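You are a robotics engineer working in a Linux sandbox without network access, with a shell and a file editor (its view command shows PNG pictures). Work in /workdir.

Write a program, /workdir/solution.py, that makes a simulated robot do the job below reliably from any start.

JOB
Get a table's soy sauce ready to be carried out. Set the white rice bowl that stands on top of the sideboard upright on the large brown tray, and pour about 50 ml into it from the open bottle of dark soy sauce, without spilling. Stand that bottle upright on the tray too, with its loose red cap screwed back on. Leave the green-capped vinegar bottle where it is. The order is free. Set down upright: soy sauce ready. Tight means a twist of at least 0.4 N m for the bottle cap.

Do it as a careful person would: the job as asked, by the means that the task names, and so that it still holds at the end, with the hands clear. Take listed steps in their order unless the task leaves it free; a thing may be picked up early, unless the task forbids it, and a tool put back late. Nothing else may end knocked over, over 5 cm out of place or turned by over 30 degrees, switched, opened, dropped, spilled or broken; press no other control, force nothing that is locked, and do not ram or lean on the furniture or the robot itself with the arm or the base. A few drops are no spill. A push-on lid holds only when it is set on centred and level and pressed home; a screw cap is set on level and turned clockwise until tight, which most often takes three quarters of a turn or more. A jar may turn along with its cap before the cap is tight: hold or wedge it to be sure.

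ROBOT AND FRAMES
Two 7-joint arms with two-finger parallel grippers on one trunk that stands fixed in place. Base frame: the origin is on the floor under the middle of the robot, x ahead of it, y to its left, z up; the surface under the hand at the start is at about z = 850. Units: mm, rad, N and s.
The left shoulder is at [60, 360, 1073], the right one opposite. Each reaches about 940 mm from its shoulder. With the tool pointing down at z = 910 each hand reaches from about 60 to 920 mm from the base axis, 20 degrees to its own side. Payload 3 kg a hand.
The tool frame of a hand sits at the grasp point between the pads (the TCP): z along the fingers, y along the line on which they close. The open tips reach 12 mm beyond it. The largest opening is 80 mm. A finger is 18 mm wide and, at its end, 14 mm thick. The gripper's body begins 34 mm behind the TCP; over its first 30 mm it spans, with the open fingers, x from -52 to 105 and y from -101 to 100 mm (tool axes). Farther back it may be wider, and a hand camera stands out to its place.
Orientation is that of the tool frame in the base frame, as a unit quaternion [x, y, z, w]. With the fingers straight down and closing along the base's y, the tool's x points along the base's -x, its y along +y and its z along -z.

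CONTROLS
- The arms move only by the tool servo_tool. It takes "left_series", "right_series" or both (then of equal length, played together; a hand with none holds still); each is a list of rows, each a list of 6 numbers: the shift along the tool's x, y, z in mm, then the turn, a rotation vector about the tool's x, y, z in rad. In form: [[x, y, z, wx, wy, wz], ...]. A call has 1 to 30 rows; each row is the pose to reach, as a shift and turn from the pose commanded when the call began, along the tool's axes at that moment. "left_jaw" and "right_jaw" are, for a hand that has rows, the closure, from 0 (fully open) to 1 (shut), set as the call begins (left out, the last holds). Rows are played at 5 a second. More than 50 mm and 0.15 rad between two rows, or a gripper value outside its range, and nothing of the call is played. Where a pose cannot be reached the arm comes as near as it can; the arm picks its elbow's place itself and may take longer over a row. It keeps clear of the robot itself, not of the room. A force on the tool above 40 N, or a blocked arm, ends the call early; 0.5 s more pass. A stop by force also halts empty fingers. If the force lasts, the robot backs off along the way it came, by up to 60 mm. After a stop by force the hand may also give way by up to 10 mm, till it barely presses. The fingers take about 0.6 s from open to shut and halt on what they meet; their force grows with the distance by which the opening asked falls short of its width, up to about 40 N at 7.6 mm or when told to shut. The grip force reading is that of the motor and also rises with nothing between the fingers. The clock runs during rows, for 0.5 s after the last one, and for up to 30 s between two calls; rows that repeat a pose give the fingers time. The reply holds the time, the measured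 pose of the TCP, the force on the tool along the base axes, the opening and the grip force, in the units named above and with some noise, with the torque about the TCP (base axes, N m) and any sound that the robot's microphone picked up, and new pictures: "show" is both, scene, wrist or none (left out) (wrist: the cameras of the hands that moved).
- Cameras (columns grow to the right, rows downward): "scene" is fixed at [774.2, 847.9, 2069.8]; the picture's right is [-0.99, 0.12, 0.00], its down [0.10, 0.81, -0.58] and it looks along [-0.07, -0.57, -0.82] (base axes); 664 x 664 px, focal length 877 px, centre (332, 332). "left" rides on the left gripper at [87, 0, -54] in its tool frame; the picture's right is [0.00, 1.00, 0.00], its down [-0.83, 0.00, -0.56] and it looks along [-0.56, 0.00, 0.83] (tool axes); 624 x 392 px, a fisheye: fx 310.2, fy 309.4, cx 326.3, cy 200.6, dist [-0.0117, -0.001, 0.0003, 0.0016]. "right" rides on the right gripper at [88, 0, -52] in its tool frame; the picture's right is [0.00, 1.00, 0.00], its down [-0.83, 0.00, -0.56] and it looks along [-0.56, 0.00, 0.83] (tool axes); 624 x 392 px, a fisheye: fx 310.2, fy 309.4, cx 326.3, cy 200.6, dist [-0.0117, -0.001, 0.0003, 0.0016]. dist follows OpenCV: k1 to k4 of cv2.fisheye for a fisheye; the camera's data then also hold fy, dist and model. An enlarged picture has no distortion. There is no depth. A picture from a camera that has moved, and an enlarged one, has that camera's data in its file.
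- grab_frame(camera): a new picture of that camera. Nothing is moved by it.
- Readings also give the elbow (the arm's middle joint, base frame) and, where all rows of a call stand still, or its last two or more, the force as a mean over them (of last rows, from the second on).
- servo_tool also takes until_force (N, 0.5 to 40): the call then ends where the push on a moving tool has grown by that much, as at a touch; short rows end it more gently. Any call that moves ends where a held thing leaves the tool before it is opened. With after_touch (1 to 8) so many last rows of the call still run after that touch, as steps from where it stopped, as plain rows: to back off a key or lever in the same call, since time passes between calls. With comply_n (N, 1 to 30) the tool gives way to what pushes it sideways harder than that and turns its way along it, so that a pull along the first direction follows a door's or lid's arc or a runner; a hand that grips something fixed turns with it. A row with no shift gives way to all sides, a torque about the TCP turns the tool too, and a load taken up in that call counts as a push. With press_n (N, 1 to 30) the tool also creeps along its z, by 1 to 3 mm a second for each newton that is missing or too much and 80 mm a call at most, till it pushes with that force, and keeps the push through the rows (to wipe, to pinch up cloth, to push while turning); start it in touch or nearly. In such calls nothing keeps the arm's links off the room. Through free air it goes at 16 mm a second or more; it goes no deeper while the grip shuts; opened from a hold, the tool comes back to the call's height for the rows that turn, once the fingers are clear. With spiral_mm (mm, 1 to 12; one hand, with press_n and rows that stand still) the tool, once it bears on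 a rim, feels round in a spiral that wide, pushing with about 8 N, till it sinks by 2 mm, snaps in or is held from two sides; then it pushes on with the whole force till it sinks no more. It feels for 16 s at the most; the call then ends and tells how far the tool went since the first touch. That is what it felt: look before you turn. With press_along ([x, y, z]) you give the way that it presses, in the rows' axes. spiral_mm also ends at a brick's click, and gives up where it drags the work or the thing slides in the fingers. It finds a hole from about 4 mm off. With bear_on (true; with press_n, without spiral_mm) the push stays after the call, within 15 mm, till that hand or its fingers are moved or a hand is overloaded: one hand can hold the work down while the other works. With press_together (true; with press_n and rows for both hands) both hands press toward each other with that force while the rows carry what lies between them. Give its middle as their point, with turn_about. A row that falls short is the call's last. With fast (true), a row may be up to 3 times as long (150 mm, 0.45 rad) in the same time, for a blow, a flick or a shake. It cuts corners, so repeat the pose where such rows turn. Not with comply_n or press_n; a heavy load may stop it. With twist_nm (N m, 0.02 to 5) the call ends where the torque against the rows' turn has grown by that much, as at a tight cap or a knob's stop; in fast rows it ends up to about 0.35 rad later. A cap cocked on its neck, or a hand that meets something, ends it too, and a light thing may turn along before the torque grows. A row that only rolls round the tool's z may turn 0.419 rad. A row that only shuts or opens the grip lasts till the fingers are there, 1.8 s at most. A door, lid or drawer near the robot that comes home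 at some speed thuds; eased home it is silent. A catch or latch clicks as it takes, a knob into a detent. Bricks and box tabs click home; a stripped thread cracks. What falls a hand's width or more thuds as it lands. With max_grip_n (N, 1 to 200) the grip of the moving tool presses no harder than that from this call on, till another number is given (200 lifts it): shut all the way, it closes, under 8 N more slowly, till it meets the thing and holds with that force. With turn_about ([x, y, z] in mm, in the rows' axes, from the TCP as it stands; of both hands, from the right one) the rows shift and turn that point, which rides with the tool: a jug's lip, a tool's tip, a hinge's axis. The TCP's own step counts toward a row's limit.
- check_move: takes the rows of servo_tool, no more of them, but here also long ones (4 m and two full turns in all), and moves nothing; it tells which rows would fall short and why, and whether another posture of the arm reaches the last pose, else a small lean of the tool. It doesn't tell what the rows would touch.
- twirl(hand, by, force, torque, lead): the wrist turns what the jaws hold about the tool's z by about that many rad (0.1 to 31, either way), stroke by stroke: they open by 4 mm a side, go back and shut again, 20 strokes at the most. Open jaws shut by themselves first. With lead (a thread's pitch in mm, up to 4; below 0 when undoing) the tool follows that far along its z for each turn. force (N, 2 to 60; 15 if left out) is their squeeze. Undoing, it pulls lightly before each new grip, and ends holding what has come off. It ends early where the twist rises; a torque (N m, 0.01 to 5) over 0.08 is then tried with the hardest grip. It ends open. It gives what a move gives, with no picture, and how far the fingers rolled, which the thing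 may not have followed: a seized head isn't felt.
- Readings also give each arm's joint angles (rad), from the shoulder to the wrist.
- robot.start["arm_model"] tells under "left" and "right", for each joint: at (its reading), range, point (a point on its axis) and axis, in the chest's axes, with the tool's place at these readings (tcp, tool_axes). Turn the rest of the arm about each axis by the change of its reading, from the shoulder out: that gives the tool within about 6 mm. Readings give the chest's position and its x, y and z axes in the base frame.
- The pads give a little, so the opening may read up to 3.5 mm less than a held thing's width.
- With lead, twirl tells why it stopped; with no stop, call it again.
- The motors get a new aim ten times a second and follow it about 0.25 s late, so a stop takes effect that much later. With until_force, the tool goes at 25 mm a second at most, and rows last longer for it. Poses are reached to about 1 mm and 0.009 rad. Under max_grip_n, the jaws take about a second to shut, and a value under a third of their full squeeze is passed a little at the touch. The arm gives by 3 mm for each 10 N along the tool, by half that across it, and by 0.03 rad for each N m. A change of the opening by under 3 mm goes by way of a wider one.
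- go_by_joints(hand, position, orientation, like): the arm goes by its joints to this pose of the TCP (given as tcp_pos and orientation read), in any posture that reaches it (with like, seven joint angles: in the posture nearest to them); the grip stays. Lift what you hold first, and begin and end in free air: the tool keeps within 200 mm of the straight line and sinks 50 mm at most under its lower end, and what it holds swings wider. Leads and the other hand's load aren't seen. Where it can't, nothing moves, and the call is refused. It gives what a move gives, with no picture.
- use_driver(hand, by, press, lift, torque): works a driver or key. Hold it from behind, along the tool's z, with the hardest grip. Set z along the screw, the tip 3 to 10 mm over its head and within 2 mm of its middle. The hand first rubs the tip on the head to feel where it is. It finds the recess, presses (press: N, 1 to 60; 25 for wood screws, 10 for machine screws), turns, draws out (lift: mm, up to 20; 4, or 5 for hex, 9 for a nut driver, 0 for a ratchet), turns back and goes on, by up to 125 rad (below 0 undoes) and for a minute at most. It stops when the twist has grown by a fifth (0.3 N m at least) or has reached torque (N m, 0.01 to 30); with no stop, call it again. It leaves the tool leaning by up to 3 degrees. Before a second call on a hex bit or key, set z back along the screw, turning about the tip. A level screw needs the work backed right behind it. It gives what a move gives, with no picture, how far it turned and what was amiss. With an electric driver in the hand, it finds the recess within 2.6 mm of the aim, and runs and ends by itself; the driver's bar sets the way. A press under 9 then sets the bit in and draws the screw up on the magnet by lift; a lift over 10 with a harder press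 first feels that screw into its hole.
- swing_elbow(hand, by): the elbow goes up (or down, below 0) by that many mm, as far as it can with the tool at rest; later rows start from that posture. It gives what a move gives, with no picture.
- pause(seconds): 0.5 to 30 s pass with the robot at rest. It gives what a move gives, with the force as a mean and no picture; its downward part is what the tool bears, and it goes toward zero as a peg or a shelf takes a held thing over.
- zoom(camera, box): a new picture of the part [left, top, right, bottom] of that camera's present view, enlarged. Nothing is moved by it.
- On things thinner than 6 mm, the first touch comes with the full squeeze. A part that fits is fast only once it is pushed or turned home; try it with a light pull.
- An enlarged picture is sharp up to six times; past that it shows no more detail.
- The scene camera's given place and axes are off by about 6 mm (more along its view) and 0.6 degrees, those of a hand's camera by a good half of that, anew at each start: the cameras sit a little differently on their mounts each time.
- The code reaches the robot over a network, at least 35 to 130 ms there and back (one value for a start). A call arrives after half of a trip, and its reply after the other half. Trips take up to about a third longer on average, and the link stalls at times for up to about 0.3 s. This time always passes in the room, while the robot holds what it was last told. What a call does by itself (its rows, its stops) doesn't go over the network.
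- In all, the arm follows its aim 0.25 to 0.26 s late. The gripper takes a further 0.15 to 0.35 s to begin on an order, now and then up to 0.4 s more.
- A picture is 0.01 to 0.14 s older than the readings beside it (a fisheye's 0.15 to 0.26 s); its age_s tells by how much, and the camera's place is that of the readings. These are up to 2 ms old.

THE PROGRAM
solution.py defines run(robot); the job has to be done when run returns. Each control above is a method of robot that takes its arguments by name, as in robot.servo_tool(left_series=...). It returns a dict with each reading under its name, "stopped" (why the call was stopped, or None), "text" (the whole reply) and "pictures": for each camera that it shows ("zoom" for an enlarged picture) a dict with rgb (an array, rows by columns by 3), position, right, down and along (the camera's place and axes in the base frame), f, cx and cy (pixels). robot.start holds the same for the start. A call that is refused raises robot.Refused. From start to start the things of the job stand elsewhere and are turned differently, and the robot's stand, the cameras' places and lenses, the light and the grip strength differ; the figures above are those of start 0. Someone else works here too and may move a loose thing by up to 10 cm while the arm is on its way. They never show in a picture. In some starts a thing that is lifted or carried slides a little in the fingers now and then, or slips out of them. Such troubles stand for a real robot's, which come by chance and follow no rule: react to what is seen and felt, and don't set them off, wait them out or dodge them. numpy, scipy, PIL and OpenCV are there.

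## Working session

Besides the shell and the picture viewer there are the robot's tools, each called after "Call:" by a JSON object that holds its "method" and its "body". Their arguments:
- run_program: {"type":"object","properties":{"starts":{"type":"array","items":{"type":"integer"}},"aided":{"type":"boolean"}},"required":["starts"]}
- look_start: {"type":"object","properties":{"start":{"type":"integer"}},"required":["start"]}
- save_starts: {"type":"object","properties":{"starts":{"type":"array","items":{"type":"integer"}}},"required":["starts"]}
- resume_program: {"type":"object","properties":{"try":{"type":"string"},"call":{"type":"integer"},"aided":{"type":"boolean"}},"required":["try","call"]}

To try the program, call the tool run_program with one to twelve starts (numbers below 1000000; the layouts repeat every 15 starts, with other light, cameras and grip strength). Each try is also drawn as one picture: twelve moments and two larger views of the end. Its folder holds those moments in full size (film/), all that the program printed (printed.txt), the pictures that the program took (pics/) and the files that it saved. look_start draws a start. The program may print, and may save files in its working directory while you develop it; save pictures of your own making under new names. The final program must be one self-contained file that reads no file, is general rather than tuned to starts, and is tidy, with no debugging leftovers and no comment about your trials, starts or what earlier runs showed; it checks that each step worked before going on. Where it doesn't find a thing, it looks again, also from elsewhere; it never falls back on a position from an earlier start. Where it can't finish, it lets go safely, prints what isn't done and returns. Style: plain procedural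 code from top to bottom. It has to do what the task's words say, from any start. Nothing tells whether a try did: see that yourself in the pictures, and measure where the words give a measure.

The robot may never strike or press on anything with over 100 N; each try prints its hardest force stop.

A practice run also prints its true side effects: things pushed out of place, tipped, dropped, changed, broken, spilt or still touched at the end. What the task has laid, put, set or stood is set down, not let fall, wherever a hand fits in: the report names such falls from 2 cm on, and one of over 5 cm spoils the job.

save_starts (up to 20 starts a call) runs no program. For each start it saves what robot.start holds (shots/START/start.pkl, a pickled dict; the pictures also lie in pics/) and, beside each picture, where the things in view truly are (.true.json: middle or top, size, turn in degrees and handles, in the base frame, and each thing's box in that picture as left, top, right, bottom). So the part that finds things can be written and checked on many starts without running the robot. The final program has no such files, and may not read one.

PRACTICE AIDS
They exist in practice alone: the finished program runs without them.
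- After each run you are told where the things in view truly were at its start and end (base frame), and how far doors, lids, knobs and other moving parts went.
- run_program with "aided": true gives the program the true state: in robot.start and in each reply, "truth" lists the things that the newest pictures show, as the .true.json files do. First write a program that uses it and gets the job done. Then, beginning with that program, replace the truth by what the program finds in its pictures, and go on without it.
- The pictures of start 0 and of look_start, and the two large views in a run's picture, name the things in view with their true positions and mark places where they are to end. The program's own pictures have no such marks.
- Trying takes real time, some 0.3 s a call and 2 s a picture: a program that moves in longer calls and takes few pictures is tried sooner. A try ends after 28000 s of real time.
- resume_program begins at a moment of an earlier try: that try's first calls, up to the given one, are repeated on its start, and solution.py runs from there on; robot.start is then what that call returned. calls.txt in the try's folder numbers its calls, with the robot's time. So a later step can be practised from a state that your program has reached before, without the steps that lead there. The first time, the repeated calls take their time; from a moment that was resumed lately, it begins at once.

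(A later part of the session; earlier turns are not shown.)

View /workdir/w/sheet0.png

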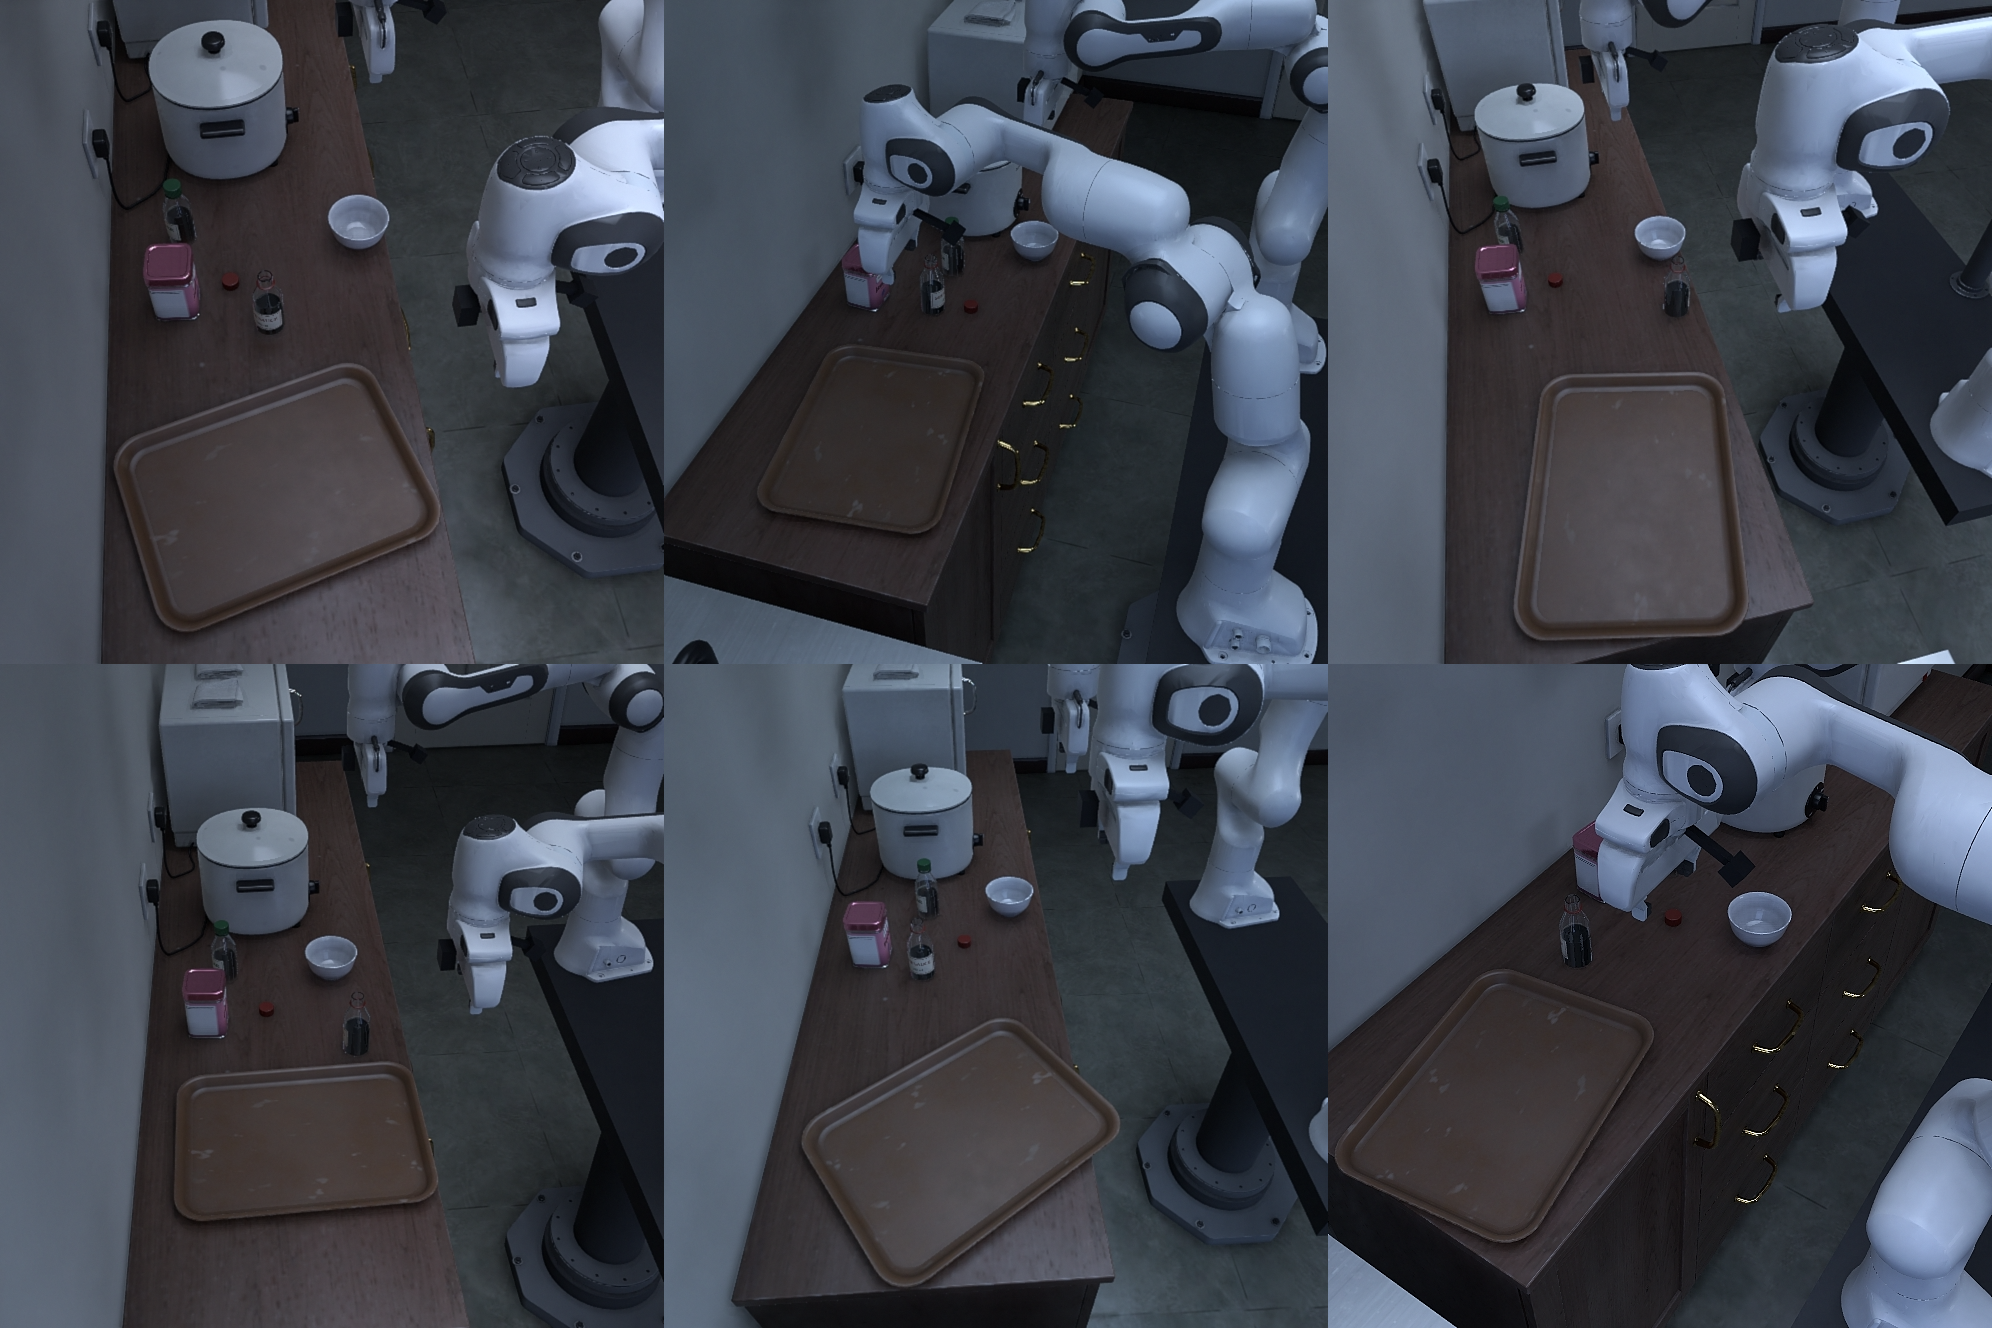

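View /workdir/w/sheet1.png

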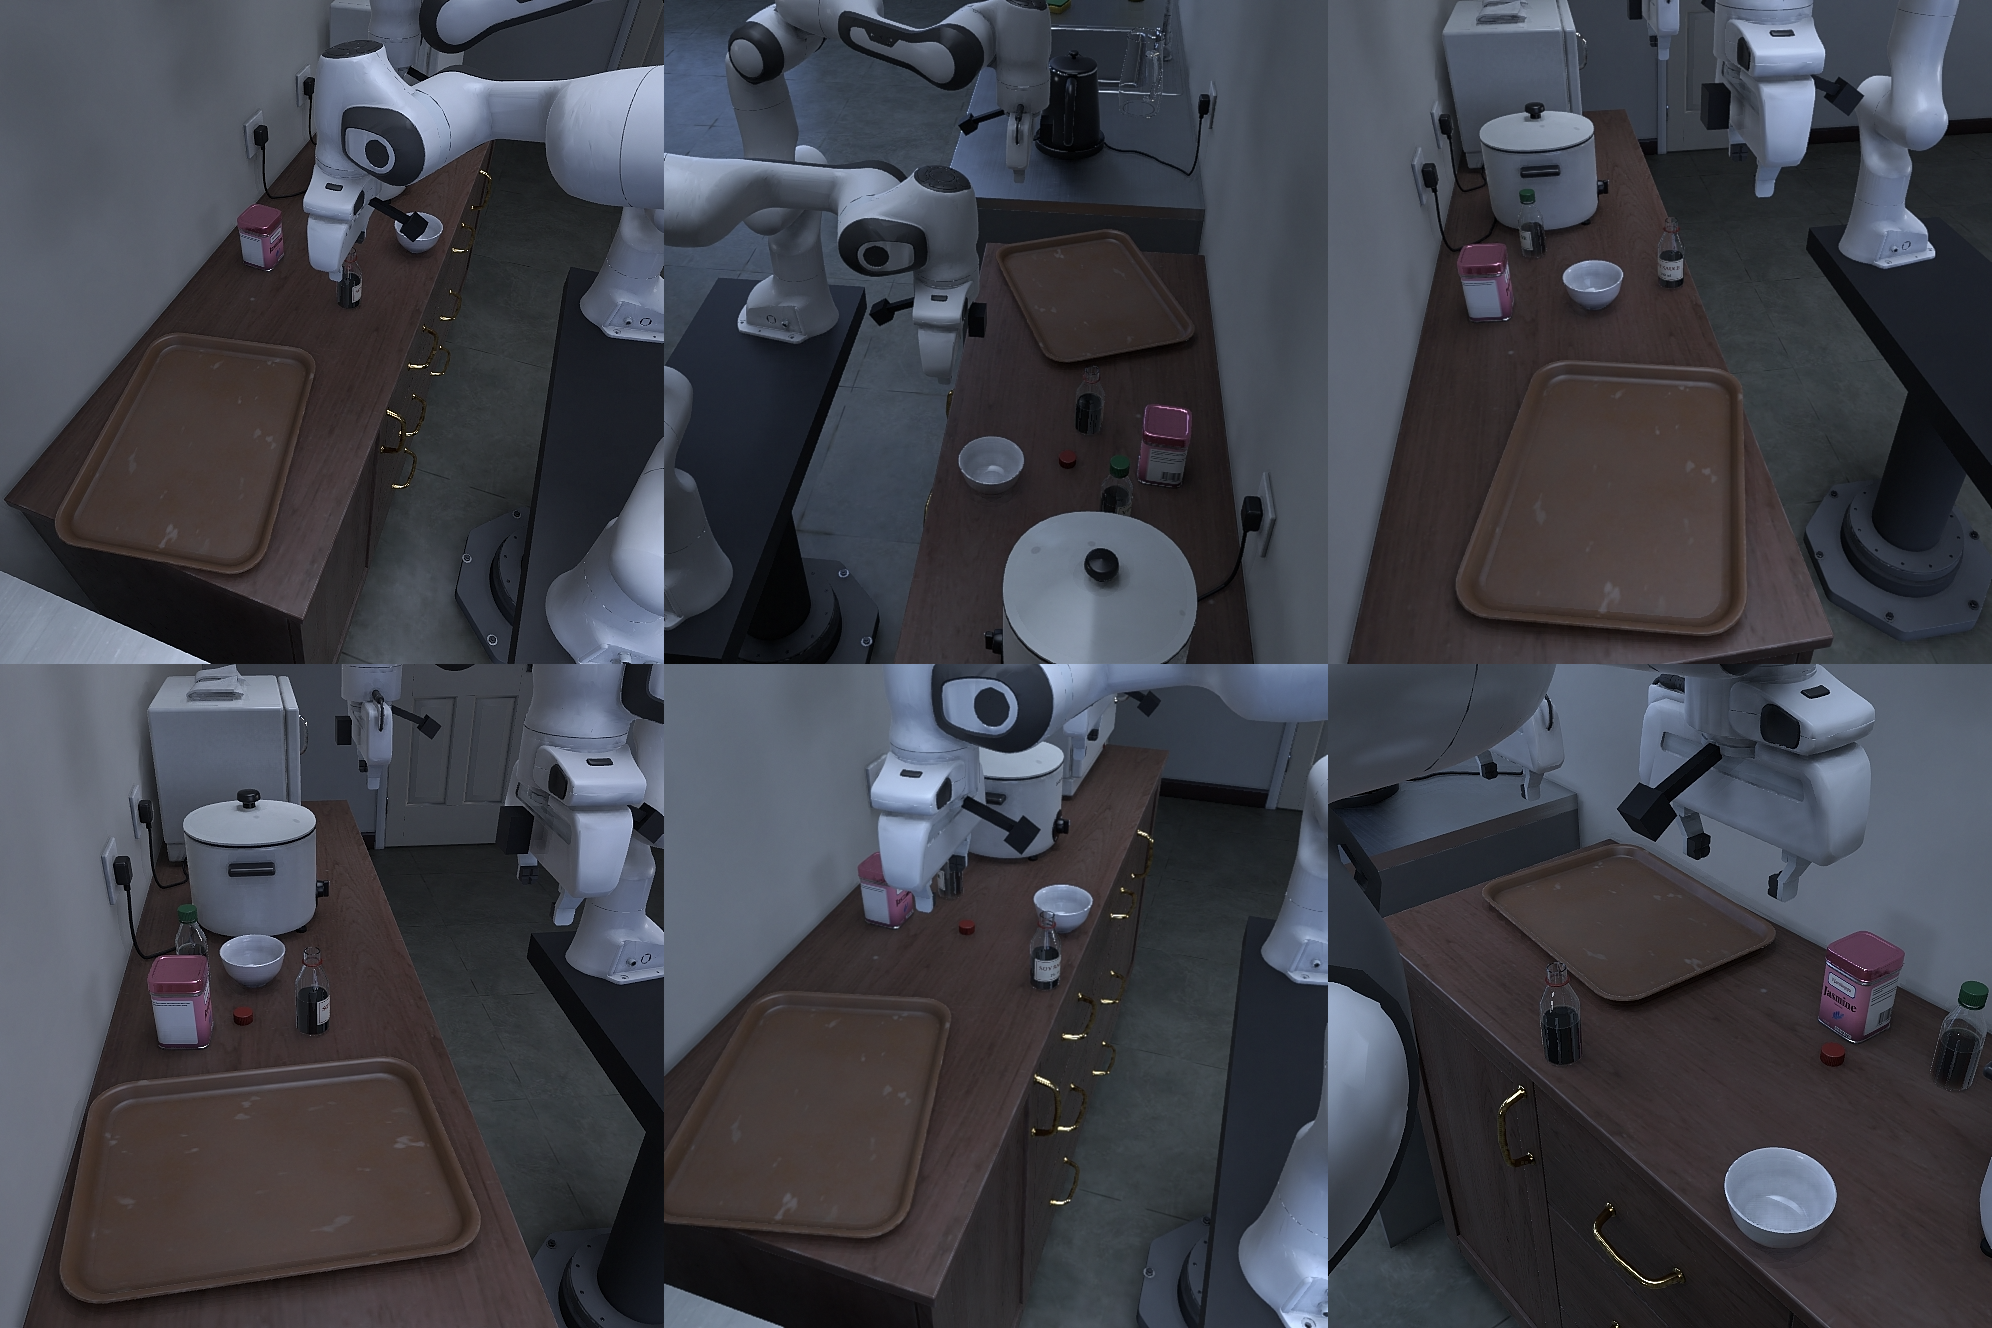

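View /workdir/w/sheet2.png

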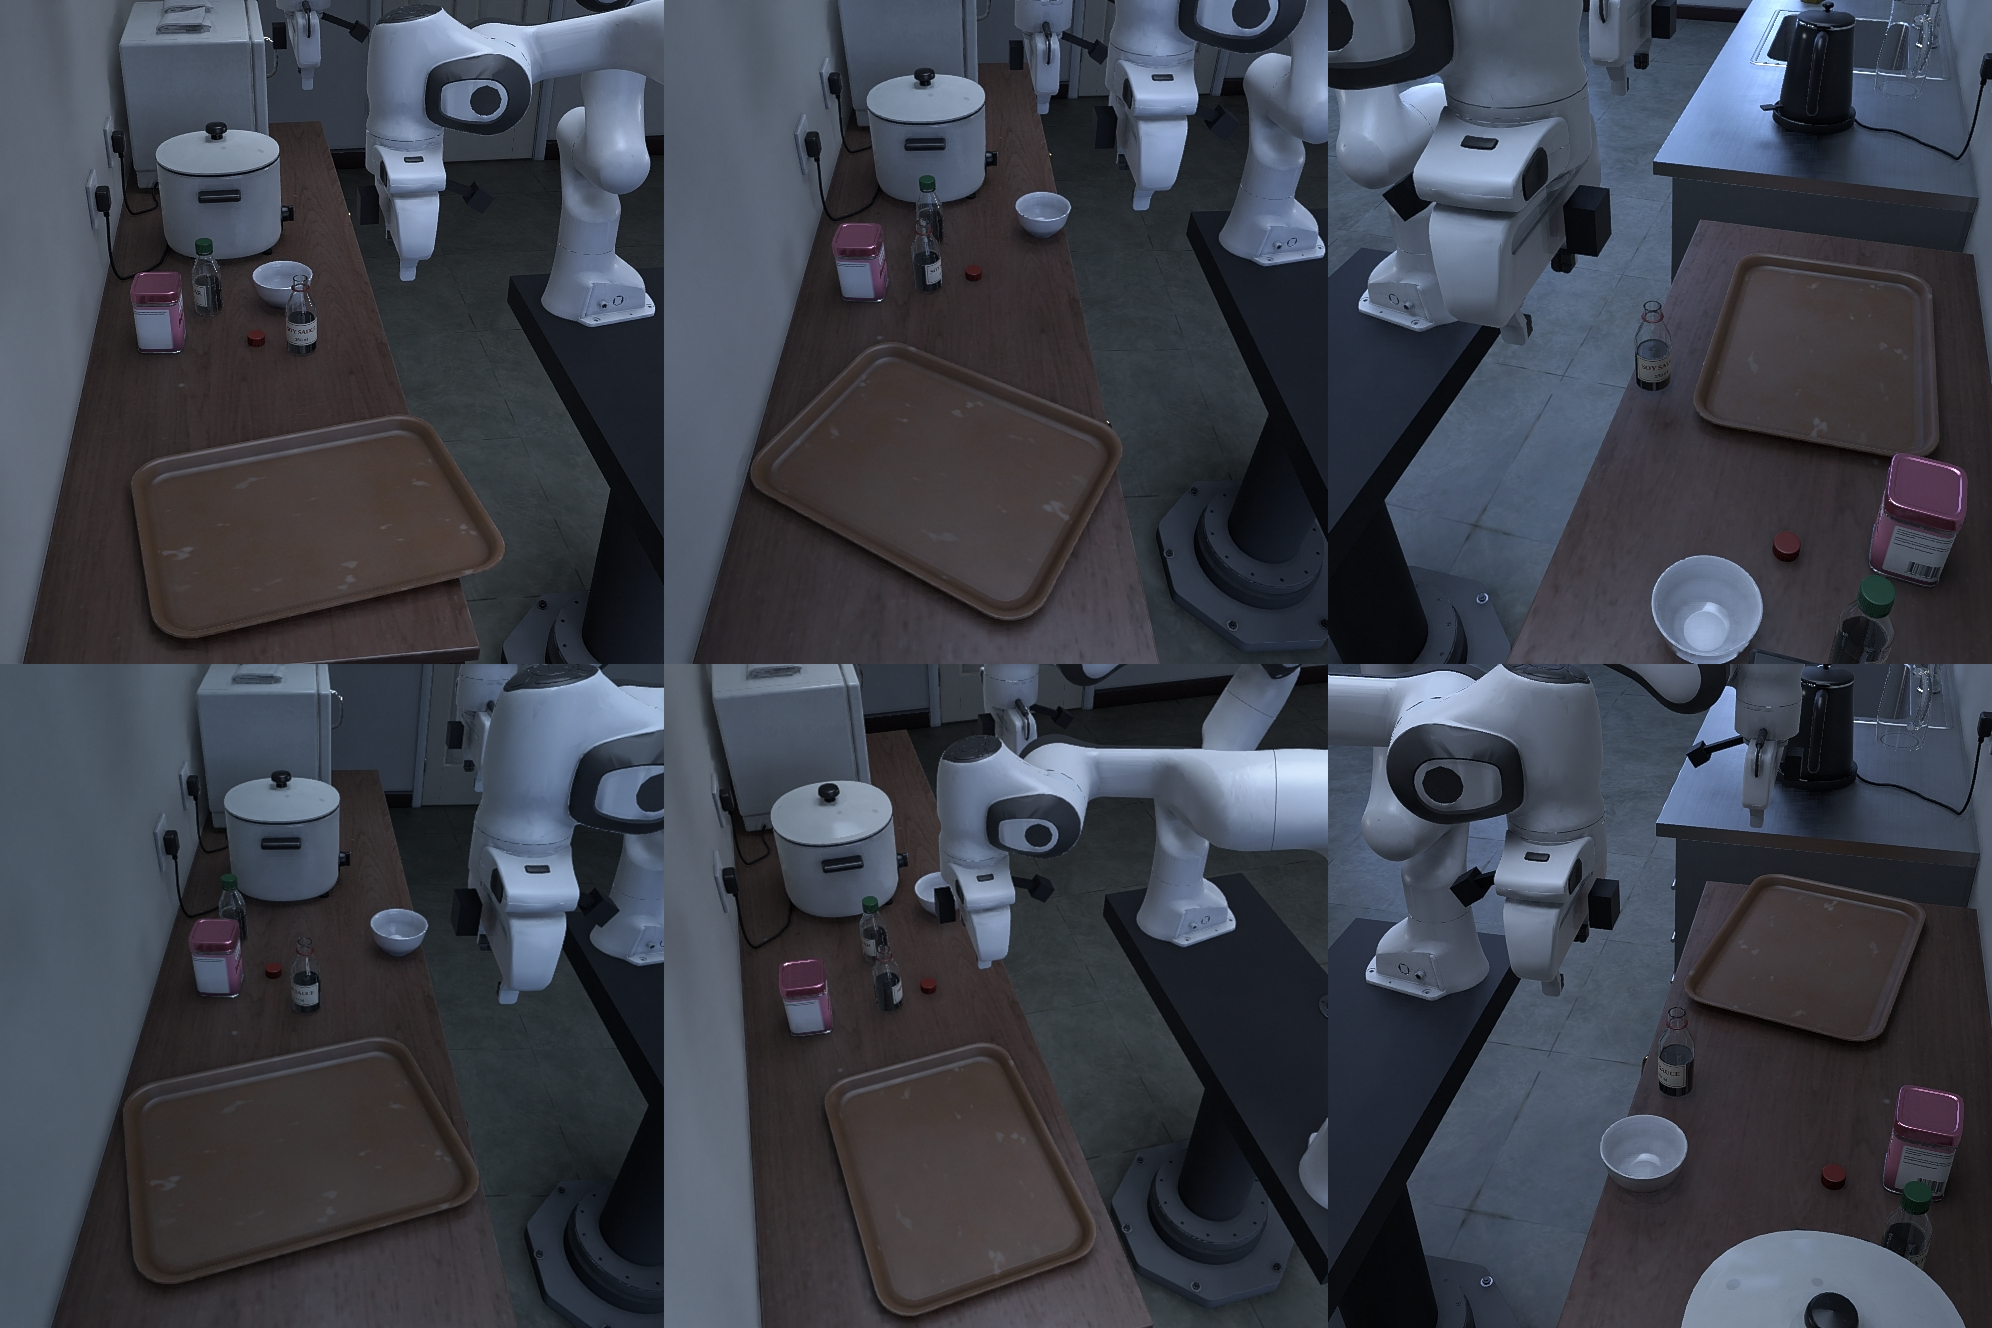

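```bash
cd /workdir; python3 -c "
import json,pickle
for s in range(20):
    d=pickle.load(open(f'shots/{s}/start.pkl','rb'))
    print('---',s,d['left_tcp_pos'],d['right_tcp_pos'],d['chest position'],d['pictures']['scene']['position'],d['pictures']['scene']['f'])
    seen={}
    for c in ['scene','left','right']:
        for t in json.load(open(f'shots/{s}/pics/000_{c}.true.json'))['things']:
            seen[(t['name'],tuple(t.get('centre',t.get('top'))))]=t
    for k,t in sorted(seen.items()):
        if 'dial' in k[0] or 'lid' in k[0]: continue
        print('   ',k[0],k[1],t.get('size'),t.get('yaw'))
"
```

```text
--- 0 [509.7, 283.9, 1205.0] [578.3, -241.4, 1212.6] [0.1, -0.0, 1073.2] [ 774.2  847.9 2069.8] 876.8
    bottle cap (915.0, -230.0, 978.0) [30.0, 30.0, 16.0] 90.0
    electric cooking pot (821.0, -470.0, 945.0) [300.0, 236.0, 190.0] -90.0
    rice bowl (599.0, -185.0, 879.0) [107.0, 107.0, 59.0] 113.0
    soy sauce bottle (774.0, -15.0, 916.0) [50.0, 50.0, 133.0] 146.0
    tray (793.0, 290.0, 854.0) [370.0, 260.0] 15.0
--- 1 [658.3, 188.0, 1217.7] [542.3, -288.3, 1238.6] [-0.1, 0.2, 1072.8] [ 168.2 1282.8 2054.7] 912.2
    bottle cap (656.0, -160.0, 858.0) [30.0, 30.0, 16.0] 90.0
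    bottle cap (736.0, -280.0, 978.0) [30.0, 30.0, 16.0] 90.0
    canteen tray (702.0, 242.0, 861.0) [430.0, 320.0, 22.0] 95.0
    rice bowl (579.0, -394.0, 879.0) [107.0, 107.0, 59.0] 81.0
    soy sauce bottle (734.0, -139.0, 916.0) [50.0, 50.0, 133.0] -81.0
    tray (702.0, 242.0, 854.0) [370.0, 260.0] 95.0
    vinegar bottle (736.0, -280.0, 916.0) [50.0, 50.0, 133.0] 90.0
--- 2 [509.0, 302.2, 1201.2] [615.7, -267.5, 1150.7] [-0.0, -0.1, 1073.1] [ 759.5  787.4 1706. ] 582.4
    bottle cap (778.0, -110.0, 858.0) [30.0, 30.0, 16.0] 90.0
    bottle cap (858.0, -230.0, 978.0) [30.0, 30.0, 16.0] 90.0
    canteen tray (712.0, 381.0, 861.0) [430.0, 320.0, 22.0] 79.0
    electric cooking pot (771.0, -470.0, 945.0) [300.0, 236.0, 190.0] -90.0
    electric cooking pot cord (934.0, -356.0, 883.0) None None
    electric cooking pot plug (988.0, -310.0, 1020.0) [36.0, 40.0, 43.0] -90.0
    rice bowl (545.0, -153.0, 879.0) [107.0, 107.0, 59.0] -95.0
    soy sauce bottle (552.0, 20.0, 916.0) [50.0, 50.0, 133.0] -44.0
    tea tin (878.0, -80.0, 906.0) [74.0, 74.0, 113.0] -95.0
    tray (712.0, 381.0, 854.0) [370.0, 260.0] 79.0
    vinegar bottle (858.0, -230.0, 916.0) [50.0, 50.0, 133.0] 90.0
--- 3 [496.7, 197.6, 1154.6] [590.7, -322.2, 1225.1] [-0.1, 0.1, 1072.9] [ 822.2 1258.4 2066.7] 912.2
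    bottle cap (893.0, -230.0, 978.0) [30.0, 30.0, 16.0] 90.0
    canteen tray (766.0, 232.0, 861.0) [430.0, 320.0, 22.0] 1.0
    electric cooking pot (821.0, -470.0, 945.0) [300.0, 236.0, 190.0] -90.0
    rice bowl (673.0, -221.0, 879.0) [107.0, 107.0, 59.0] 153.0
    soy sauce bottle (646.0, 10.0, 916.0) [50.0, 50.0, 133.0] 46.0
    tray (766.0, 232.0, 854.0) [370.0, 260.0] 1.0
--- 4 [518.4, 177.7, 1234.4] [520.5, -223.5, 1210.3] [-0.1, 0.0, 1073.0] [ 725.9  886.3 1648.6] 584.2
    bottle cap (733.0, -110.0, 858.0) [30.0, 30.0, 16.0] 90.0
    bottle cap (813.0, -230.0, 978.0) [30.0, 30.0, 16.0] 90.0
    rice bowl (627.0, -227.0, 879.0) [107.0, 107.0, 59.0] -151.0
    soy sauce bottle (820.0, -19.0, 916.0) [50.0, 50.0, 133.0] 163.0
    tray (745.0, 370.0, 854.0) [370.0, 260.0] -146.0
    vinegar bottle (813.0, -230.0, 916.0) [50.0, 50.0, 133.0] 90.0
--- 5 [475.7, 299.6, 1244.2] [607.1, -161.7, 1172.5] [-0.1, -0.0, 1072.8] [  21.6  994.9 1930.3] 912.2
    bottle cap (670.0, -23.0, 858.0) [30.0, 30.0, 16.0] 90.0
    bottle cap (750.0, -143.0, 978.0) [30.0, 30.0, 16.0] 90.0
    electric cooking pot (721.0, -420.0, 945.0) [300.0, 236.0, 190.0] -90.0
    electric cooking pot cord (884.0, -306.0, 883.0) None None
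    electric cooking pot plug (938.0, -260.0, 1020.0) [36.0, 40.0, 43.0] -90.0
    rice bowl (526.0, -68.0, 879.0) [107.0, 107.0, 59.0] -163.0
    soy sauce bottle (751.0, 147.0, 916.0) [50.0, 50.0, 133.0] 95.0
    tea tin (828.0, -30.0, 906.0) [74.0, 74.0, 113.0] -95.0
    tray (665.0, 437.0, 854.0) [370.0, 260.0] -81.0
    vinegar bottle (750.0, -143.0, 916.0) [50.0, 50.0, 133.0] 90.0
--- 6 [533.6, 146.7, 1144.4] [585.2, -223.0, 1174.1] [0.1, 0.2, 1072.9] [ 317.4  785.6 1660. ] 583.8
    bottle cap (638.0, -160.0, 858.0) [30.0, 30.0, 16.0] 90.0
    bottle cap (718.0, -280.0, 978.0) [30.0, 30.0, 16.0] 90.0
    canteen tray (716.0, 347.0, 861.0) [430.0, 320.0, 22.0] 100.0
    electric cooking pot (721.0, -520.0, 945.0) [300.0, 236.0, 190.0] -90.0
    electric cooking pot plug (938.0, -360.0, 1020.0) [36.0, 40.0, 43.0] -90.0
    rice bowl (519.0, -293.0, 879.0) [107.0, 107.0, 59.0] 154.0
    soy sauce bottle (601.0, -60.0, 916.0) [50.0, 50.0, 133.0] -61.0
    tea tin (828.0, -130.0, 906.0) [74.0, 74.0, 113.0] -95.0
    tray (716.0, 347.0, 854.0) [370.0, 260.0] 100.0
    vinegar bottle (718.0, -280.0, 916.0) [50.0, 50.0, 133.0] 90.0
--- 7 [557.3, 195.2, 1249.0] [493.8, -236.7, 1168.3] [-0.1, -0.0, 1073.0] [  678.7 -1226.3  2004.9] 912.2
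    bottle cap (670.0, -129.0, 858.0) [30.0, 30.0, 16.0] 90.0
    bottle cap (750.0, -249.0, 978.0) [30.0, 30.0, 16.0] 90.0
    canteen tray (692.0, 358.0, 861.0) [430.0, 320.0, 22.0] 112.0
    electric cooking pot (721.0, -520.0, 945.0) [300.0, 236.0, 190.0] -90.0
    rice bowl (546.0, -191.0, 879.0) [107.0, 107.0, 59.0] 140.0
    soy sauce bottle (702.0, -36.0, 916.0) [50.0, 50.0, 133.0] 141.0
    tea tin (828.0, -130.0, 906.0) [74.0, 74.0, 113.0] -95.0
    tray (692.0, 358.0, 854.0) [370.0, 260.0] 112.0
    vinegar bottle (750.0, -249.0, 916.0) [50.0, 50.0, 133.0] 90.0
--- 8 [585.3, 292.9, 1247.9] [589.2, -277.7, 1243.8] [-0.0, -0.1, 1072.9] [ 785.5  922.  1506. ] 644.7
    bottle cap (770.0, -160.0, 858.0) [30.0, 30.0, 16.0] 90.0
    bottle cap (850.0, -280.0, 978.0) [30.0, 30.0, 16.0] 90.0
    canteen tray (744.0, 350.0, 861.0) [430.0, 320.0, 22.0] 75.0
    electric cooking pot (821.0, -470.0, 945.0) [300.0, 236.0, 190.0] -90.0
    rice bowl (743.0, -74.0, 879.0) [107.0, 107.0, 59.0] 89.0
    soy sauce bottle (593.0, -117.0, 916.0) [50.0, 50.0, 133.0] 144.0
    tray (744.0, 350.0, 854.0) [370.0, 260.0] 75.0
    vinegar bottle (850.0, -280.0, 916.0) [50.0, 50.0, 133.0] 90.0
--- 9 [472.2, 205.9, 1174.5] [577.8, -276.5, 1164.7] [0.0, -0.0, 1073.1] [ 749.1  807.1 1456.8] 685.1
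    bottle cap (794.0, -60.0, 858.0) [30.0, 30.0, 16.0] 90.0
    bottle cap (874.0, -180.0, 978.0) [30.0, 30.0, 16.0] 90.0
    canteen tray (763.0, 246.0, 861.0) [430.0, 320.0, 22.0] -176.0
    electric cooking pot (771.0, -420.0, 945.0) [300.0, 236.0, 190.0] -90.0
    electric cooking pot plug (988.0, -260.0, 1020.0) [36.0, 40.0, 43.0] -90.0
    rice bowl (776.0, -176.0, 879.0) [107.0, 107.0, 59.0] -84.0
    soy sauce bottle (689.0, -31.0, 916.0) [50.0, 50.0, 133.0] -84.0
    tray (763.0, 246.0, 854.0) [370.0, 260.0] -176.0
    vinegar bottle (874.0, -180.0, 916.0) [50.0, 50.0, 133.0] 90.0
--- 10 [543.4, 300.8, 1178.2] [492.6, -191.9, 1182.9] [-0.1, -0.0, 1073.1] [ 256.6  934.7 1545.6] 696.9
    bottle cap (670.0, -81.0, 858.0) [30.0, 30.0, 16.0] 90.0
    bottle cap (750.0, -201.0, 978.0) [30.0, 30.0, 16.0] 90.0
    canteen tray (708.0, 389.0, 861.0) [430.0, 320.0, 22.0] 104.0
    electric cooking pot (721.0, -470.0, 945.0) [300.0, 236.0, 190.0] -90.0
    rice bowl (507.0, -152.0, 879.0) [107.0, 107.0, 59.0] -146.0
    soy sauce bottle (490.0, 28.0, 916.0) [50.0, 50.0, 133.0] -119.0
    tray (708.0, 389.0, 854.0) [370.0, 260.0] 104.0
    vinegar bottle (750.0, -201.0, 916.0) [50.0, 50.0, 133.0] 90.0
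--- 11 [604.9, 283.9, 1153.3] [534.6, -170.4, 1230.7] [-0.1, 0.1, 1073.1] [ 112.1 -565.7 1515.5] 816.8
    bottle cap (876.0, -230.0, 978.0) [30.0, 30.0, 16.0] 90.0
    canteen tray (815.0, 333.0, 861.0) [430.0, 320.0, 22.0] -94.0
    rice bowl (546.0, -241.0, 879.0) [107.0, 107.0, 59.0] 75.0
    soy sauce bottle (545.0, 120.0, 916.0) [50.0, 50.0, 133.0] 163.0
    tray (815.0, 333.0, 854.0) [370.0, 260.0] -94.0
--- 12 [541.4, 213.7, 1173.1] [611.5, -334.1, 1240.2] [0.1, -0.1, 1072.9] [ 729.  1201.9 1672.7] 912.2
    bottle cap (800.0, -232.0, 978.0) [30.0, 30.0, 16.0] 90.0
    canteen tray (668.0, 331.0, 861.0) [430.0, 320.0, 22.0] 10.0
    electric cooking pot (771.0, -520.0, 945.0) [300.0, 236.0, 190.0] -90.0
    electric cooking pot plug (988.0, -360.0, 1020.0) [36.0, 40.0, 43.0] -90.0
    rice bowl (666.0, -242.0, 879.0) [107.0, 107.0, 59.0] 135.0
    soy sauce bottle (645.0, -85.0, 916.0) [50.0, 50.0, 133.0] 176.0
    tray (668.0, 331.0, 854.0) [370.0, 260.0] 10.0
    vinegar bottle (800.0, -232.0, 916.0) [50.0, 50.0, 133.0] 90.0
--- 13 [493.3, 177.7, 1202.1] [565.5, -214.5, 1147.7] [0.1, -0.0, 1073.1] [ 679.5  895.5 1586.6] 679.5
    bottle cap (685.0, -110.0, 858.0) [30.0, 30.0, 16.0] 90.0
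    bottle cap (765.0, -230.0, 978.0) [30.0, 30.0, 16.0] 90.0
    canteen tray (738.0, 316.0, 861.0) [430.0, 320.0, 22.0] 148.0
    electric cooking pot (771.0, -470.0, 945.0) [300.0, 236.0, 190.0] -90.0
    electric cooking pot plug (988.0, -310.0, 1020.0) [36.0, 40.0, 43.0] -90.0
    rice bowl (546.0, -256.0, 879.0) [107.0, 107.0, 59.0] -94.0
    soy sauce bottle (767.0, -88.0, 916.0) [50.0, 50.0, 133.0] -96.0
    tea tin (878.0, -80.0, 906.0) [74.0, 74.0, 113.0] -95.0
    tray (738.0, 316.0, 854.0) [370.0, 260.0] 148.0
    vinegar bottle (765.0, -230.0, 916.0) [50.0, 50.0, 133.0] 90.0
--- 14 [475.8, 242.1, 1247.6] [538.0, -210.6, 1237.7] [-0.0, -0.1, 1073.0] [ 737.6 -632.2 1552.8] 739.4
    bottle cap (749.0, -110.0, 858.0) [30.0, 30.0, 16.0] 90.0
    bottle cap (829.0, -230.0, 978.0) [30.0, 30.0, 16.0] 90.0
    rice bowl (682.0, -231.0, 879.0) [107.0, 107.0, 59.0] 17.0
    soy sauce bottle (532.0, 126.0, 916.0) [50.0, 50.0, 133.0] 45.0
    tray (757.0, 260.0, 854.0) [370.0, 260.0] -90.0
    vinegar bottle (829.0, -230.0, 916.0) [50.0, 50.0, 133.0] 90.0
--- 15 [564.4, 300.3, 1158.5] [480.3, -243.2, 1170.7] [-0.1, -0.2, 1072.9] [ 753.5  860.5 1558.4] 653.2
    canteen tray (793.0, 290.0, 861.0) [430.0, 320.0, 22.0] 15.0
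    rice bowl (599.0, -185.0, 879.0) [107.0, 107.0, 59.0] 113.0
    soy sauce bottle (774.0, -15.0, 916.0) [50.0, 50.0, 133.0] 146.0
    tray (793.0, 290.0, 854.0) [370.0, 260.0] 15.0
--- 16 [625.1, 98.7, 1177.0] [464.3, -299.5, 1224.6] [0.0, 0.1, 1073.0] [ 834.6  944.6 1884.4] 803.9
    bottle cap (656.0, -160.0, 858.0) [30.0, 30.0, 16.0] 90.0
    bottle cap (736.0, -280.0, 978.0) [30.0, 30.0, 16.0] 90.0
    canteen tray (702.0, 242.0, 861.0) [430.0, 320.0, 22.0] 95.0
    rice bowl (579.0, -394.0, 879.0) [107.0, 107.0, 59.0] 81.0
    soy sauce bottle (734.0, -139.0, 916.0) [50.0, 50.0, 133.0] -81.0
    tea tin (878.0, -130.0, 906.0) [74.0, 74.0, 113.0] -95.0
    tray (702.0, 242.0, 854.0) [370.0, 260.0] 95.0
    vinegar bottle (736.0, -280.0, 916.0) [50.0, 50.0, 133.0] 90.0
--- 17 [617.8, 305.9, 1156.3] [480.3, -197.4, 1212.8] [-0.1, -0.1, 1073.0] [ 724.6 -900.6 1724.2] 912.2
    bottle cap (858.0, -230.0, 978.0) [30.0, 30.0, 16.0] 90.0
    canteen tray (712.0, 381.0, 861.0) [430.0, 320.0, 22.0] 79.0
    rice bowl (545.0, -153.0, 879.0) [107.0, 107.0, 59.0] -95.0
    soy sauce bottle (552.0, 20.0, 916.0) [50.0, 50.0, 133.0] -44.0
    tray (712.0, 381.0, 854.0) [370.0, 260.0] 79.0
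--- 18 [624.1, 212.5, 1206.5] [510.5, -175.0, 1211.2] [0.0, 0.0, 1072.9] [ 299.8  675.6 1455.8] 649.7
    bottle cap (893.0, -230.0, 978.0) [30.0, 30.0, 16.0] 90.0
    canteen tray (766.0, 232.0, 861.0) [430.0, 320.0, 22.0] 1.0
    rice bowl (673.0, -221.0, 879.0) [107.0, 107.0, 59.0] 154.0
    soy sauce bottle (646.0, 10.0, 916.0) [50.0, 50.0, 133.0] 46.0
    tray (766.0, 232.0, 854.0) [370.0, 260.0] 1.0
--- 19 [585.4, 235.0, 1176.9] [629.5, -277.2, 1211.5] [0.1, -0.0, 1073.3] [ 866.7  917.4 1574.7] 674.5
    bottle cap (733.0, -110.0, 858.0) [30.0, 30.0, 16.0] 90.0
    bottle cap (813.0, -230.0, 978.0) [30.0, 30.0, 16.0] 90.0
    canteen tray (745.0, 370.0, 861.0) [430.0, 320.0, 22.0] -146.0
    electric cooking pot (821.0, -470.0, 945.0) [300.0, 236.0, 190.0] -90.0
    electric cooking pot plug (1038.0, -310.0, 1020.0) [36.0, 40.0, 43.0] -90.0
    rice bowl (627.0, -227.0, 879.0) [107.0, 107.0, 59.0] -151.0
    soy sauce bottle (820.0, -19.0, 916.0) [50.0, 50.0, 133.0] 162.0
    tray (745.0, 370.0, 854.0) [370.0, 260.0] -146.0
    vinegar bottle (813.0, -230.0, 916.0) [50.0, 50.0, 133.0] 90.0
```

```bash
cd /workdir; cat > w/base.py <<'EOF'
import math, pickle, time
import numpy as np
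import cv2
from scipy.spatial.transform import Rotation as Rot

LAST = {}

def note(r):
    LAST.update(r)
    return r

def pose(h):
    return np.array(LAST[h + '_tcp_pos'], float), Rot.from_quat(LAST[h + '_orientation']).as_matrix()

def move(robot, h, p, R, step=40., rstep=0.12, **kw):
    p0, R0 = pose(h)
    d = R0.T @ (np.array(p, float) - p0)
    w = Rot.from_matrix(R0.T @ R).as_rotvec()
    n = int(max(1, math.ceil(np.linalg.norm(d) / step), math.ceil(np.linalg.norm(w) / rstep)))
    if n > 28:
        move(robot, h, p0 + R0 @ d / 2, R0 @ Rot.from_rotvec(w / 2).as_matrix(), step, rstep)
        return move(robot, h, p, R, step, rstep, **kw)
    rows = [list(map(float, np.r_[d, w] * (i + 1) / n)) for i in range(n)]
    return note(robot.servo_tool(**{h + '_series': rows}, **kw))

def frame(az, pitch, roll=0.):
    """tool z at azimuth az, pitch below horizontal; camera up for roll 0"""
    z = np.array([math.cos(az) * math.cos(pitch), math.sin(az) * math.cos(pitch), -math.sin(pitch)])
    x = np.array([math.cos(az) * math.sin(pitch), math.sin(az) * math.sin(pitch), math.cos(pitch)])
    R = np.c_[x, np.cross(z, x), z]
    return R @ Rot.from_rotvec([0, 0, roll]).as_matrix()

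DOWN = np.diag([-1., 1, -1])
SAVED = {}
def keep(name, r):
    SAVED[name] = r
    pickle.dump(SAVED, open('saved.pkl', 'wb'))

def proj(c, P):
    q = np.array([c['right'], c['down'], c['along']]) @ (np.array(P, float) - c['position'])
    if c.get('model') == 'fisheye':
        r = math.hypot(q[0], q[1]); t = math.atan2(r, q[2]); k = c['dist']
        td = t * (1 + k[0] * t**2 + k[1] * t**4 + k[2] * t**6 + k[3] * t**8)
        return c['cx'] + c['f'] * td * q[0] / r, c['cy'] + c['fy'] * td * q[1] / r
    return c['cx'] + c['f'] * q[0] / q[2], c['cy'] + c['f'] * q[1] / q[2]
EOF
cat > w/e1.py <<'EOF'
def run(robot):
    note(robot.start)
    for t in robot.start['truth']: print(t)
    for s in (0.5, 1, 5, 5, 5, 30, 30):
        t0=time.time()
        r = note(robot.pause(seconds=s))
        print(s, time.time()-t0, r['text'] if s==0.5 else '', {k: v for k, v in r.items() if 'force' in k or 'moment' in k})
    T = {t['name']: t for t in robot.start['truth']}
    b = np.array(T['soy sauce bottle']['centre'])
    r = robot.grab_frame(camera='scene'); keep('scene', r)
    print(r['text'])
    u, v = proj(r['pictures']['scene'], b)
    r = robot.zoom(camera='scene', box=[int(u - 55), int(v - 55), int(u + 55), int(v + 55)]); keep('zs', r)
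    print(r['text'], {k: (v if k!='rgb' else v.shape) for k, v in r['pictures']['zoom'].items()})
    t0=time.time()
    r = move(robot, 'right', [500, -150, 1050], DOWN, show='wrist'); keep('bowl', r)
    print(time.time()-t0, r['text'])
    r = move(robot, 'right', [740, -110, 1000], DOWN, show='wrist'); keep('cap', r)
    u, v = proj(r['pictures']['right'], [778,-110,858])
    r = robot.zoom(camera='right', box=[int(u - 50), int(v - 50), int(u + 50), int(v + 50)]); keep('zc', r)
    print(r['text'], {k: (v if k!='rgb' else v.shape) for k, v in r['pictures']['zoom'].items()})
    r = move(robot, 'right', [550, -350, 1200], DOWN)
    R = frame(-math.pi/2, math.radians(5))
    t0=time.time()
    r = note(robot.go_by_joints(hand='left', position=[552, 200, 1050], orientation=list(Rot.from_matrix(R).as_quat())))
    print(time.time()-t0, r['text'])
    r = move(robot, 'left', [552, 130, 960], R, show='both'); keep('side', r)
    print(r['text'])
    u, v = proj(r['pictures']['left'], b)
    r = robot.zoom(camera='left', box=[int(u - 130), int(max(0,v - 130)), int(u + 130), int(min(391,v + 130))]); keep('zb', r)
    for t in r['truth']: print(t)
EOF
cat w/base.py w/e1.py > solution.py
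```

```text
(no output)
```

Call:
{"method": "run_program", "body": {"starts": [2], "aided": true}}

```text
start 2: the program ran to its end; ended at 92 s after 16 calls; force stops 0; side effects: none; picture: runs/002_start2/film.png
truly, at the start (base frame, mm): rice bowl middle [545.0, -153.0, 879.0], turned -95.0 degrees; tray top [712.0, 381.0, 854.0], turned 79.0 degrees; soy sauce bottle middle [552.0, 20.0, 916.0], turned -44.0 degrees; cooking pot lid middle [771.0, -470.0, 1065.0], turned -90.0 degrees; bottle cap middle [858.0, -230.0, 978.0], turned 90.0 degrees; electric cooking pot heat dial middle [641.0, -470.0, 902.0], turned to 210.0 degrees (shut 210.0, open 0.0); electric cooking pot middle [771.0, -470.0, 945.0], turned -90.0 degrees; vinegar bottle middle [858.0, -230.0, 916.0], turned 90.0 degrees; bottle cap middle [778.0, -110.0, 858.0], turned 90.0 degrees; lid middle [878.0, -80.0, 957.0], turned -95.0 degrees; electric cooking pot plug middle [988.0, -310.0, 1020.0], turned -90.0 degrees; tea tin middle [878.0, -80.0, 906.0], turned -95.0 degrees; canteen tray middle [712.0, 381.0, 861.0], turned 79.0 degrees; electric cooking pot cord middle [934.0, -356.0, 883.0]
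truly, at the end (base frame, mm): rice bowl middle [545.0, -153.0, 879.0], turned -95.0 degrees; tray top [712.0, 381.0, 854.0], turned 79.0 degrees; soy sauce bottle middle [552.0, 20.0, 916.0], turned -44.0 degrees; cooking pot lid middle [771.0, -470.0, 1065.0], turned -90.0 degrees; canteen tray middle [712.0, 381.0, 861.0], turned 79.0 degrees; electric cooking pot heat dial middle [641.0, -470.0, 902.0], turned to 210.0 degrees (shut 210.0, open 0.0); bottle cap middle [778.0, -110.0, 858.0], turned 90.0 degrees; electric cooking pot middle [771.0, -470.0, 945.0], turned -90.0 degrees; top left sideboard drawer middle [675.0, -77.0, 667.0], slid to 0.0 (shut 0.0, open 388.0); lid middle [878.0, -80.0, 957.0], turned -95.0 degrees; tea tin middle [878.0, -80.0, 906.0], turned -95.0 degrees; bottle cap middle [858.0, -230.0, 978.0], turned 90.0 degrees; vinegar bottle middle [858.0, -230.0, 916.0], turned 90.0 degrees
truly, parts that move: electric cooking pot heat dial turns from 210 (shut) to 0 (open) degrees: 210 at the start, 210 to 210 on the way, 210 at the end; top left sideboard drawer slides from 0 (shut) to 388 (open) mm: 0 at the start, 0 to 0 on the way, 0 at the end
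7, 0.0, -0.3]
left_moment: [0.01, -0.01, 0.0]
left_width: 80.1
left_grasp_force: 0.0
left_joint angles: [-0.126, 0.347, 0.201, 2.271, 1.543, 1.403, 0.529]
left_elbow: [244.2, 366.9, 1345.4]
right_tcp_pos: [549.9, -350.5, 1198.1]
right_orientation: [0.0, 1.0, 0.0, 0.0]
right_contact_force: [0.0, 0.1, 0.9]
right_moment: [0.02, -0.01, 0.01]
right_width: 80.0
right_grasp_force: 0.0
right_joint angles: [-0.014, -0.227, 0.03, 1.995, 0.007, 1.374, 0.012]
right_elbow: [69.2, -359.5, 1397.8]
left joints allow a turn about the tool's z of: [4.014, -1.396]
chest position: [-0.1, -0.1, 1073.1]
chest axes: [[1.0, 0.0, 0.0001], [0.0, 1.0, 0.0], [-0.0001, 0.0, 1.0]]
{'name': 'rice bowl', 'centre': [545.0, -153.0, 879.0], 'size': [107.0, 107.0, 59.0], 'yaw': -95.0, 'tilt': 0, 'foot_top_z': [850.0, 909.0]}
{'name': 'tray', 'top': [712.0, 381.0, 854.0], 'size': [370.0, 260.0], 'yaw': 79.0}
{'name': 'soy sauce bottle', 'centre': [552.0, 20.0, 916.0], 'size': [50.0, 50.0, 133.0], 'yaw': -44.0, 'tilt': 0, 'foot_top_z': [850.0, 983.0]}
{'name': 'cooking pot lid', 'centre': [771.0, -470.0, 1065.0], 'size': [240.0, 236.0, 63.0], 'yaw': -90.0, 'tilt': 0, 'foot_top_z': [1033.0, 1096.0], 'handles': [[771.0, -470.0, 1088.0]]}
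{'name': 'canteen tray', 'centre': [712.0, 381.0, 861.0], 'size': [430.0, 320.0, 22.0], 'yaw': 79.0, 'tilt': 0, 'foot_top_z': [850.0, 872.0]}
{'name': 'electric cooking pot heat dial', 'centre': [641.0, -470.0, 902.0], 'handles': [[643.0, -470.0, 902.0]], 'moves': 'turns', 'axis': [-1.0, 0.0, 0.0], 'pivot': [651.0, -470.0, 902.0], 'now': 210.0, 'shut_open': [210.0, 0.0]}
{'name': 'bottle cap', 'centre': [778.0, -110.0, 858.0], 'size': [30.0, 30.0, 16.0], 'yaw': 90.0, 'tilt': 0, 'foot_top_z': [850.0, 866.0]}
{'name': 'electric cooking pot', 'centre': [771.0, -470.0, 945.0], 'size': [300.0, 236.0, 190.0], 'yaw': -90.0, 'tilt': 0, 'foot_top_z': [850.0, 1040.0], 'handles': [[771.0, -610.0, 1002.0], [771.0, -330.0, 1002.0]]}
{'name': 'lid', 'centre': [878.0, -80.0, 957.0], 'size': [82.0, 82.0, 18.0], 'yaw': -95.0, 'tilt': 0, 'foot_top_z': [948.0, 966.0]}
{'name': 'tea tin', 'centre': [878.0, -80.0, 906.0], 'size': [74.0, 74.0, 113.0], 'yaw': -95.0, 'tilt': 0, 'foot_top_z': [850.0, 963.0]}
{'name': 'bottle cap', 'centre': [858.0, -230.0, 978.0], 'size': [30.0, 30.0, 16.0], 'yaw': 90.0, 'tilt': 0, 'foot_top_z': [970.0, 986.0]}
{'name': 'vinegar bottle', 'centre': [858.0, -230.0, 916.0], 'size': [50.0, 50.0, 133.0], 'yaw': 90.0, 'tilt': 0, 'foot_top_z': [850.0, 983.0]}
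```

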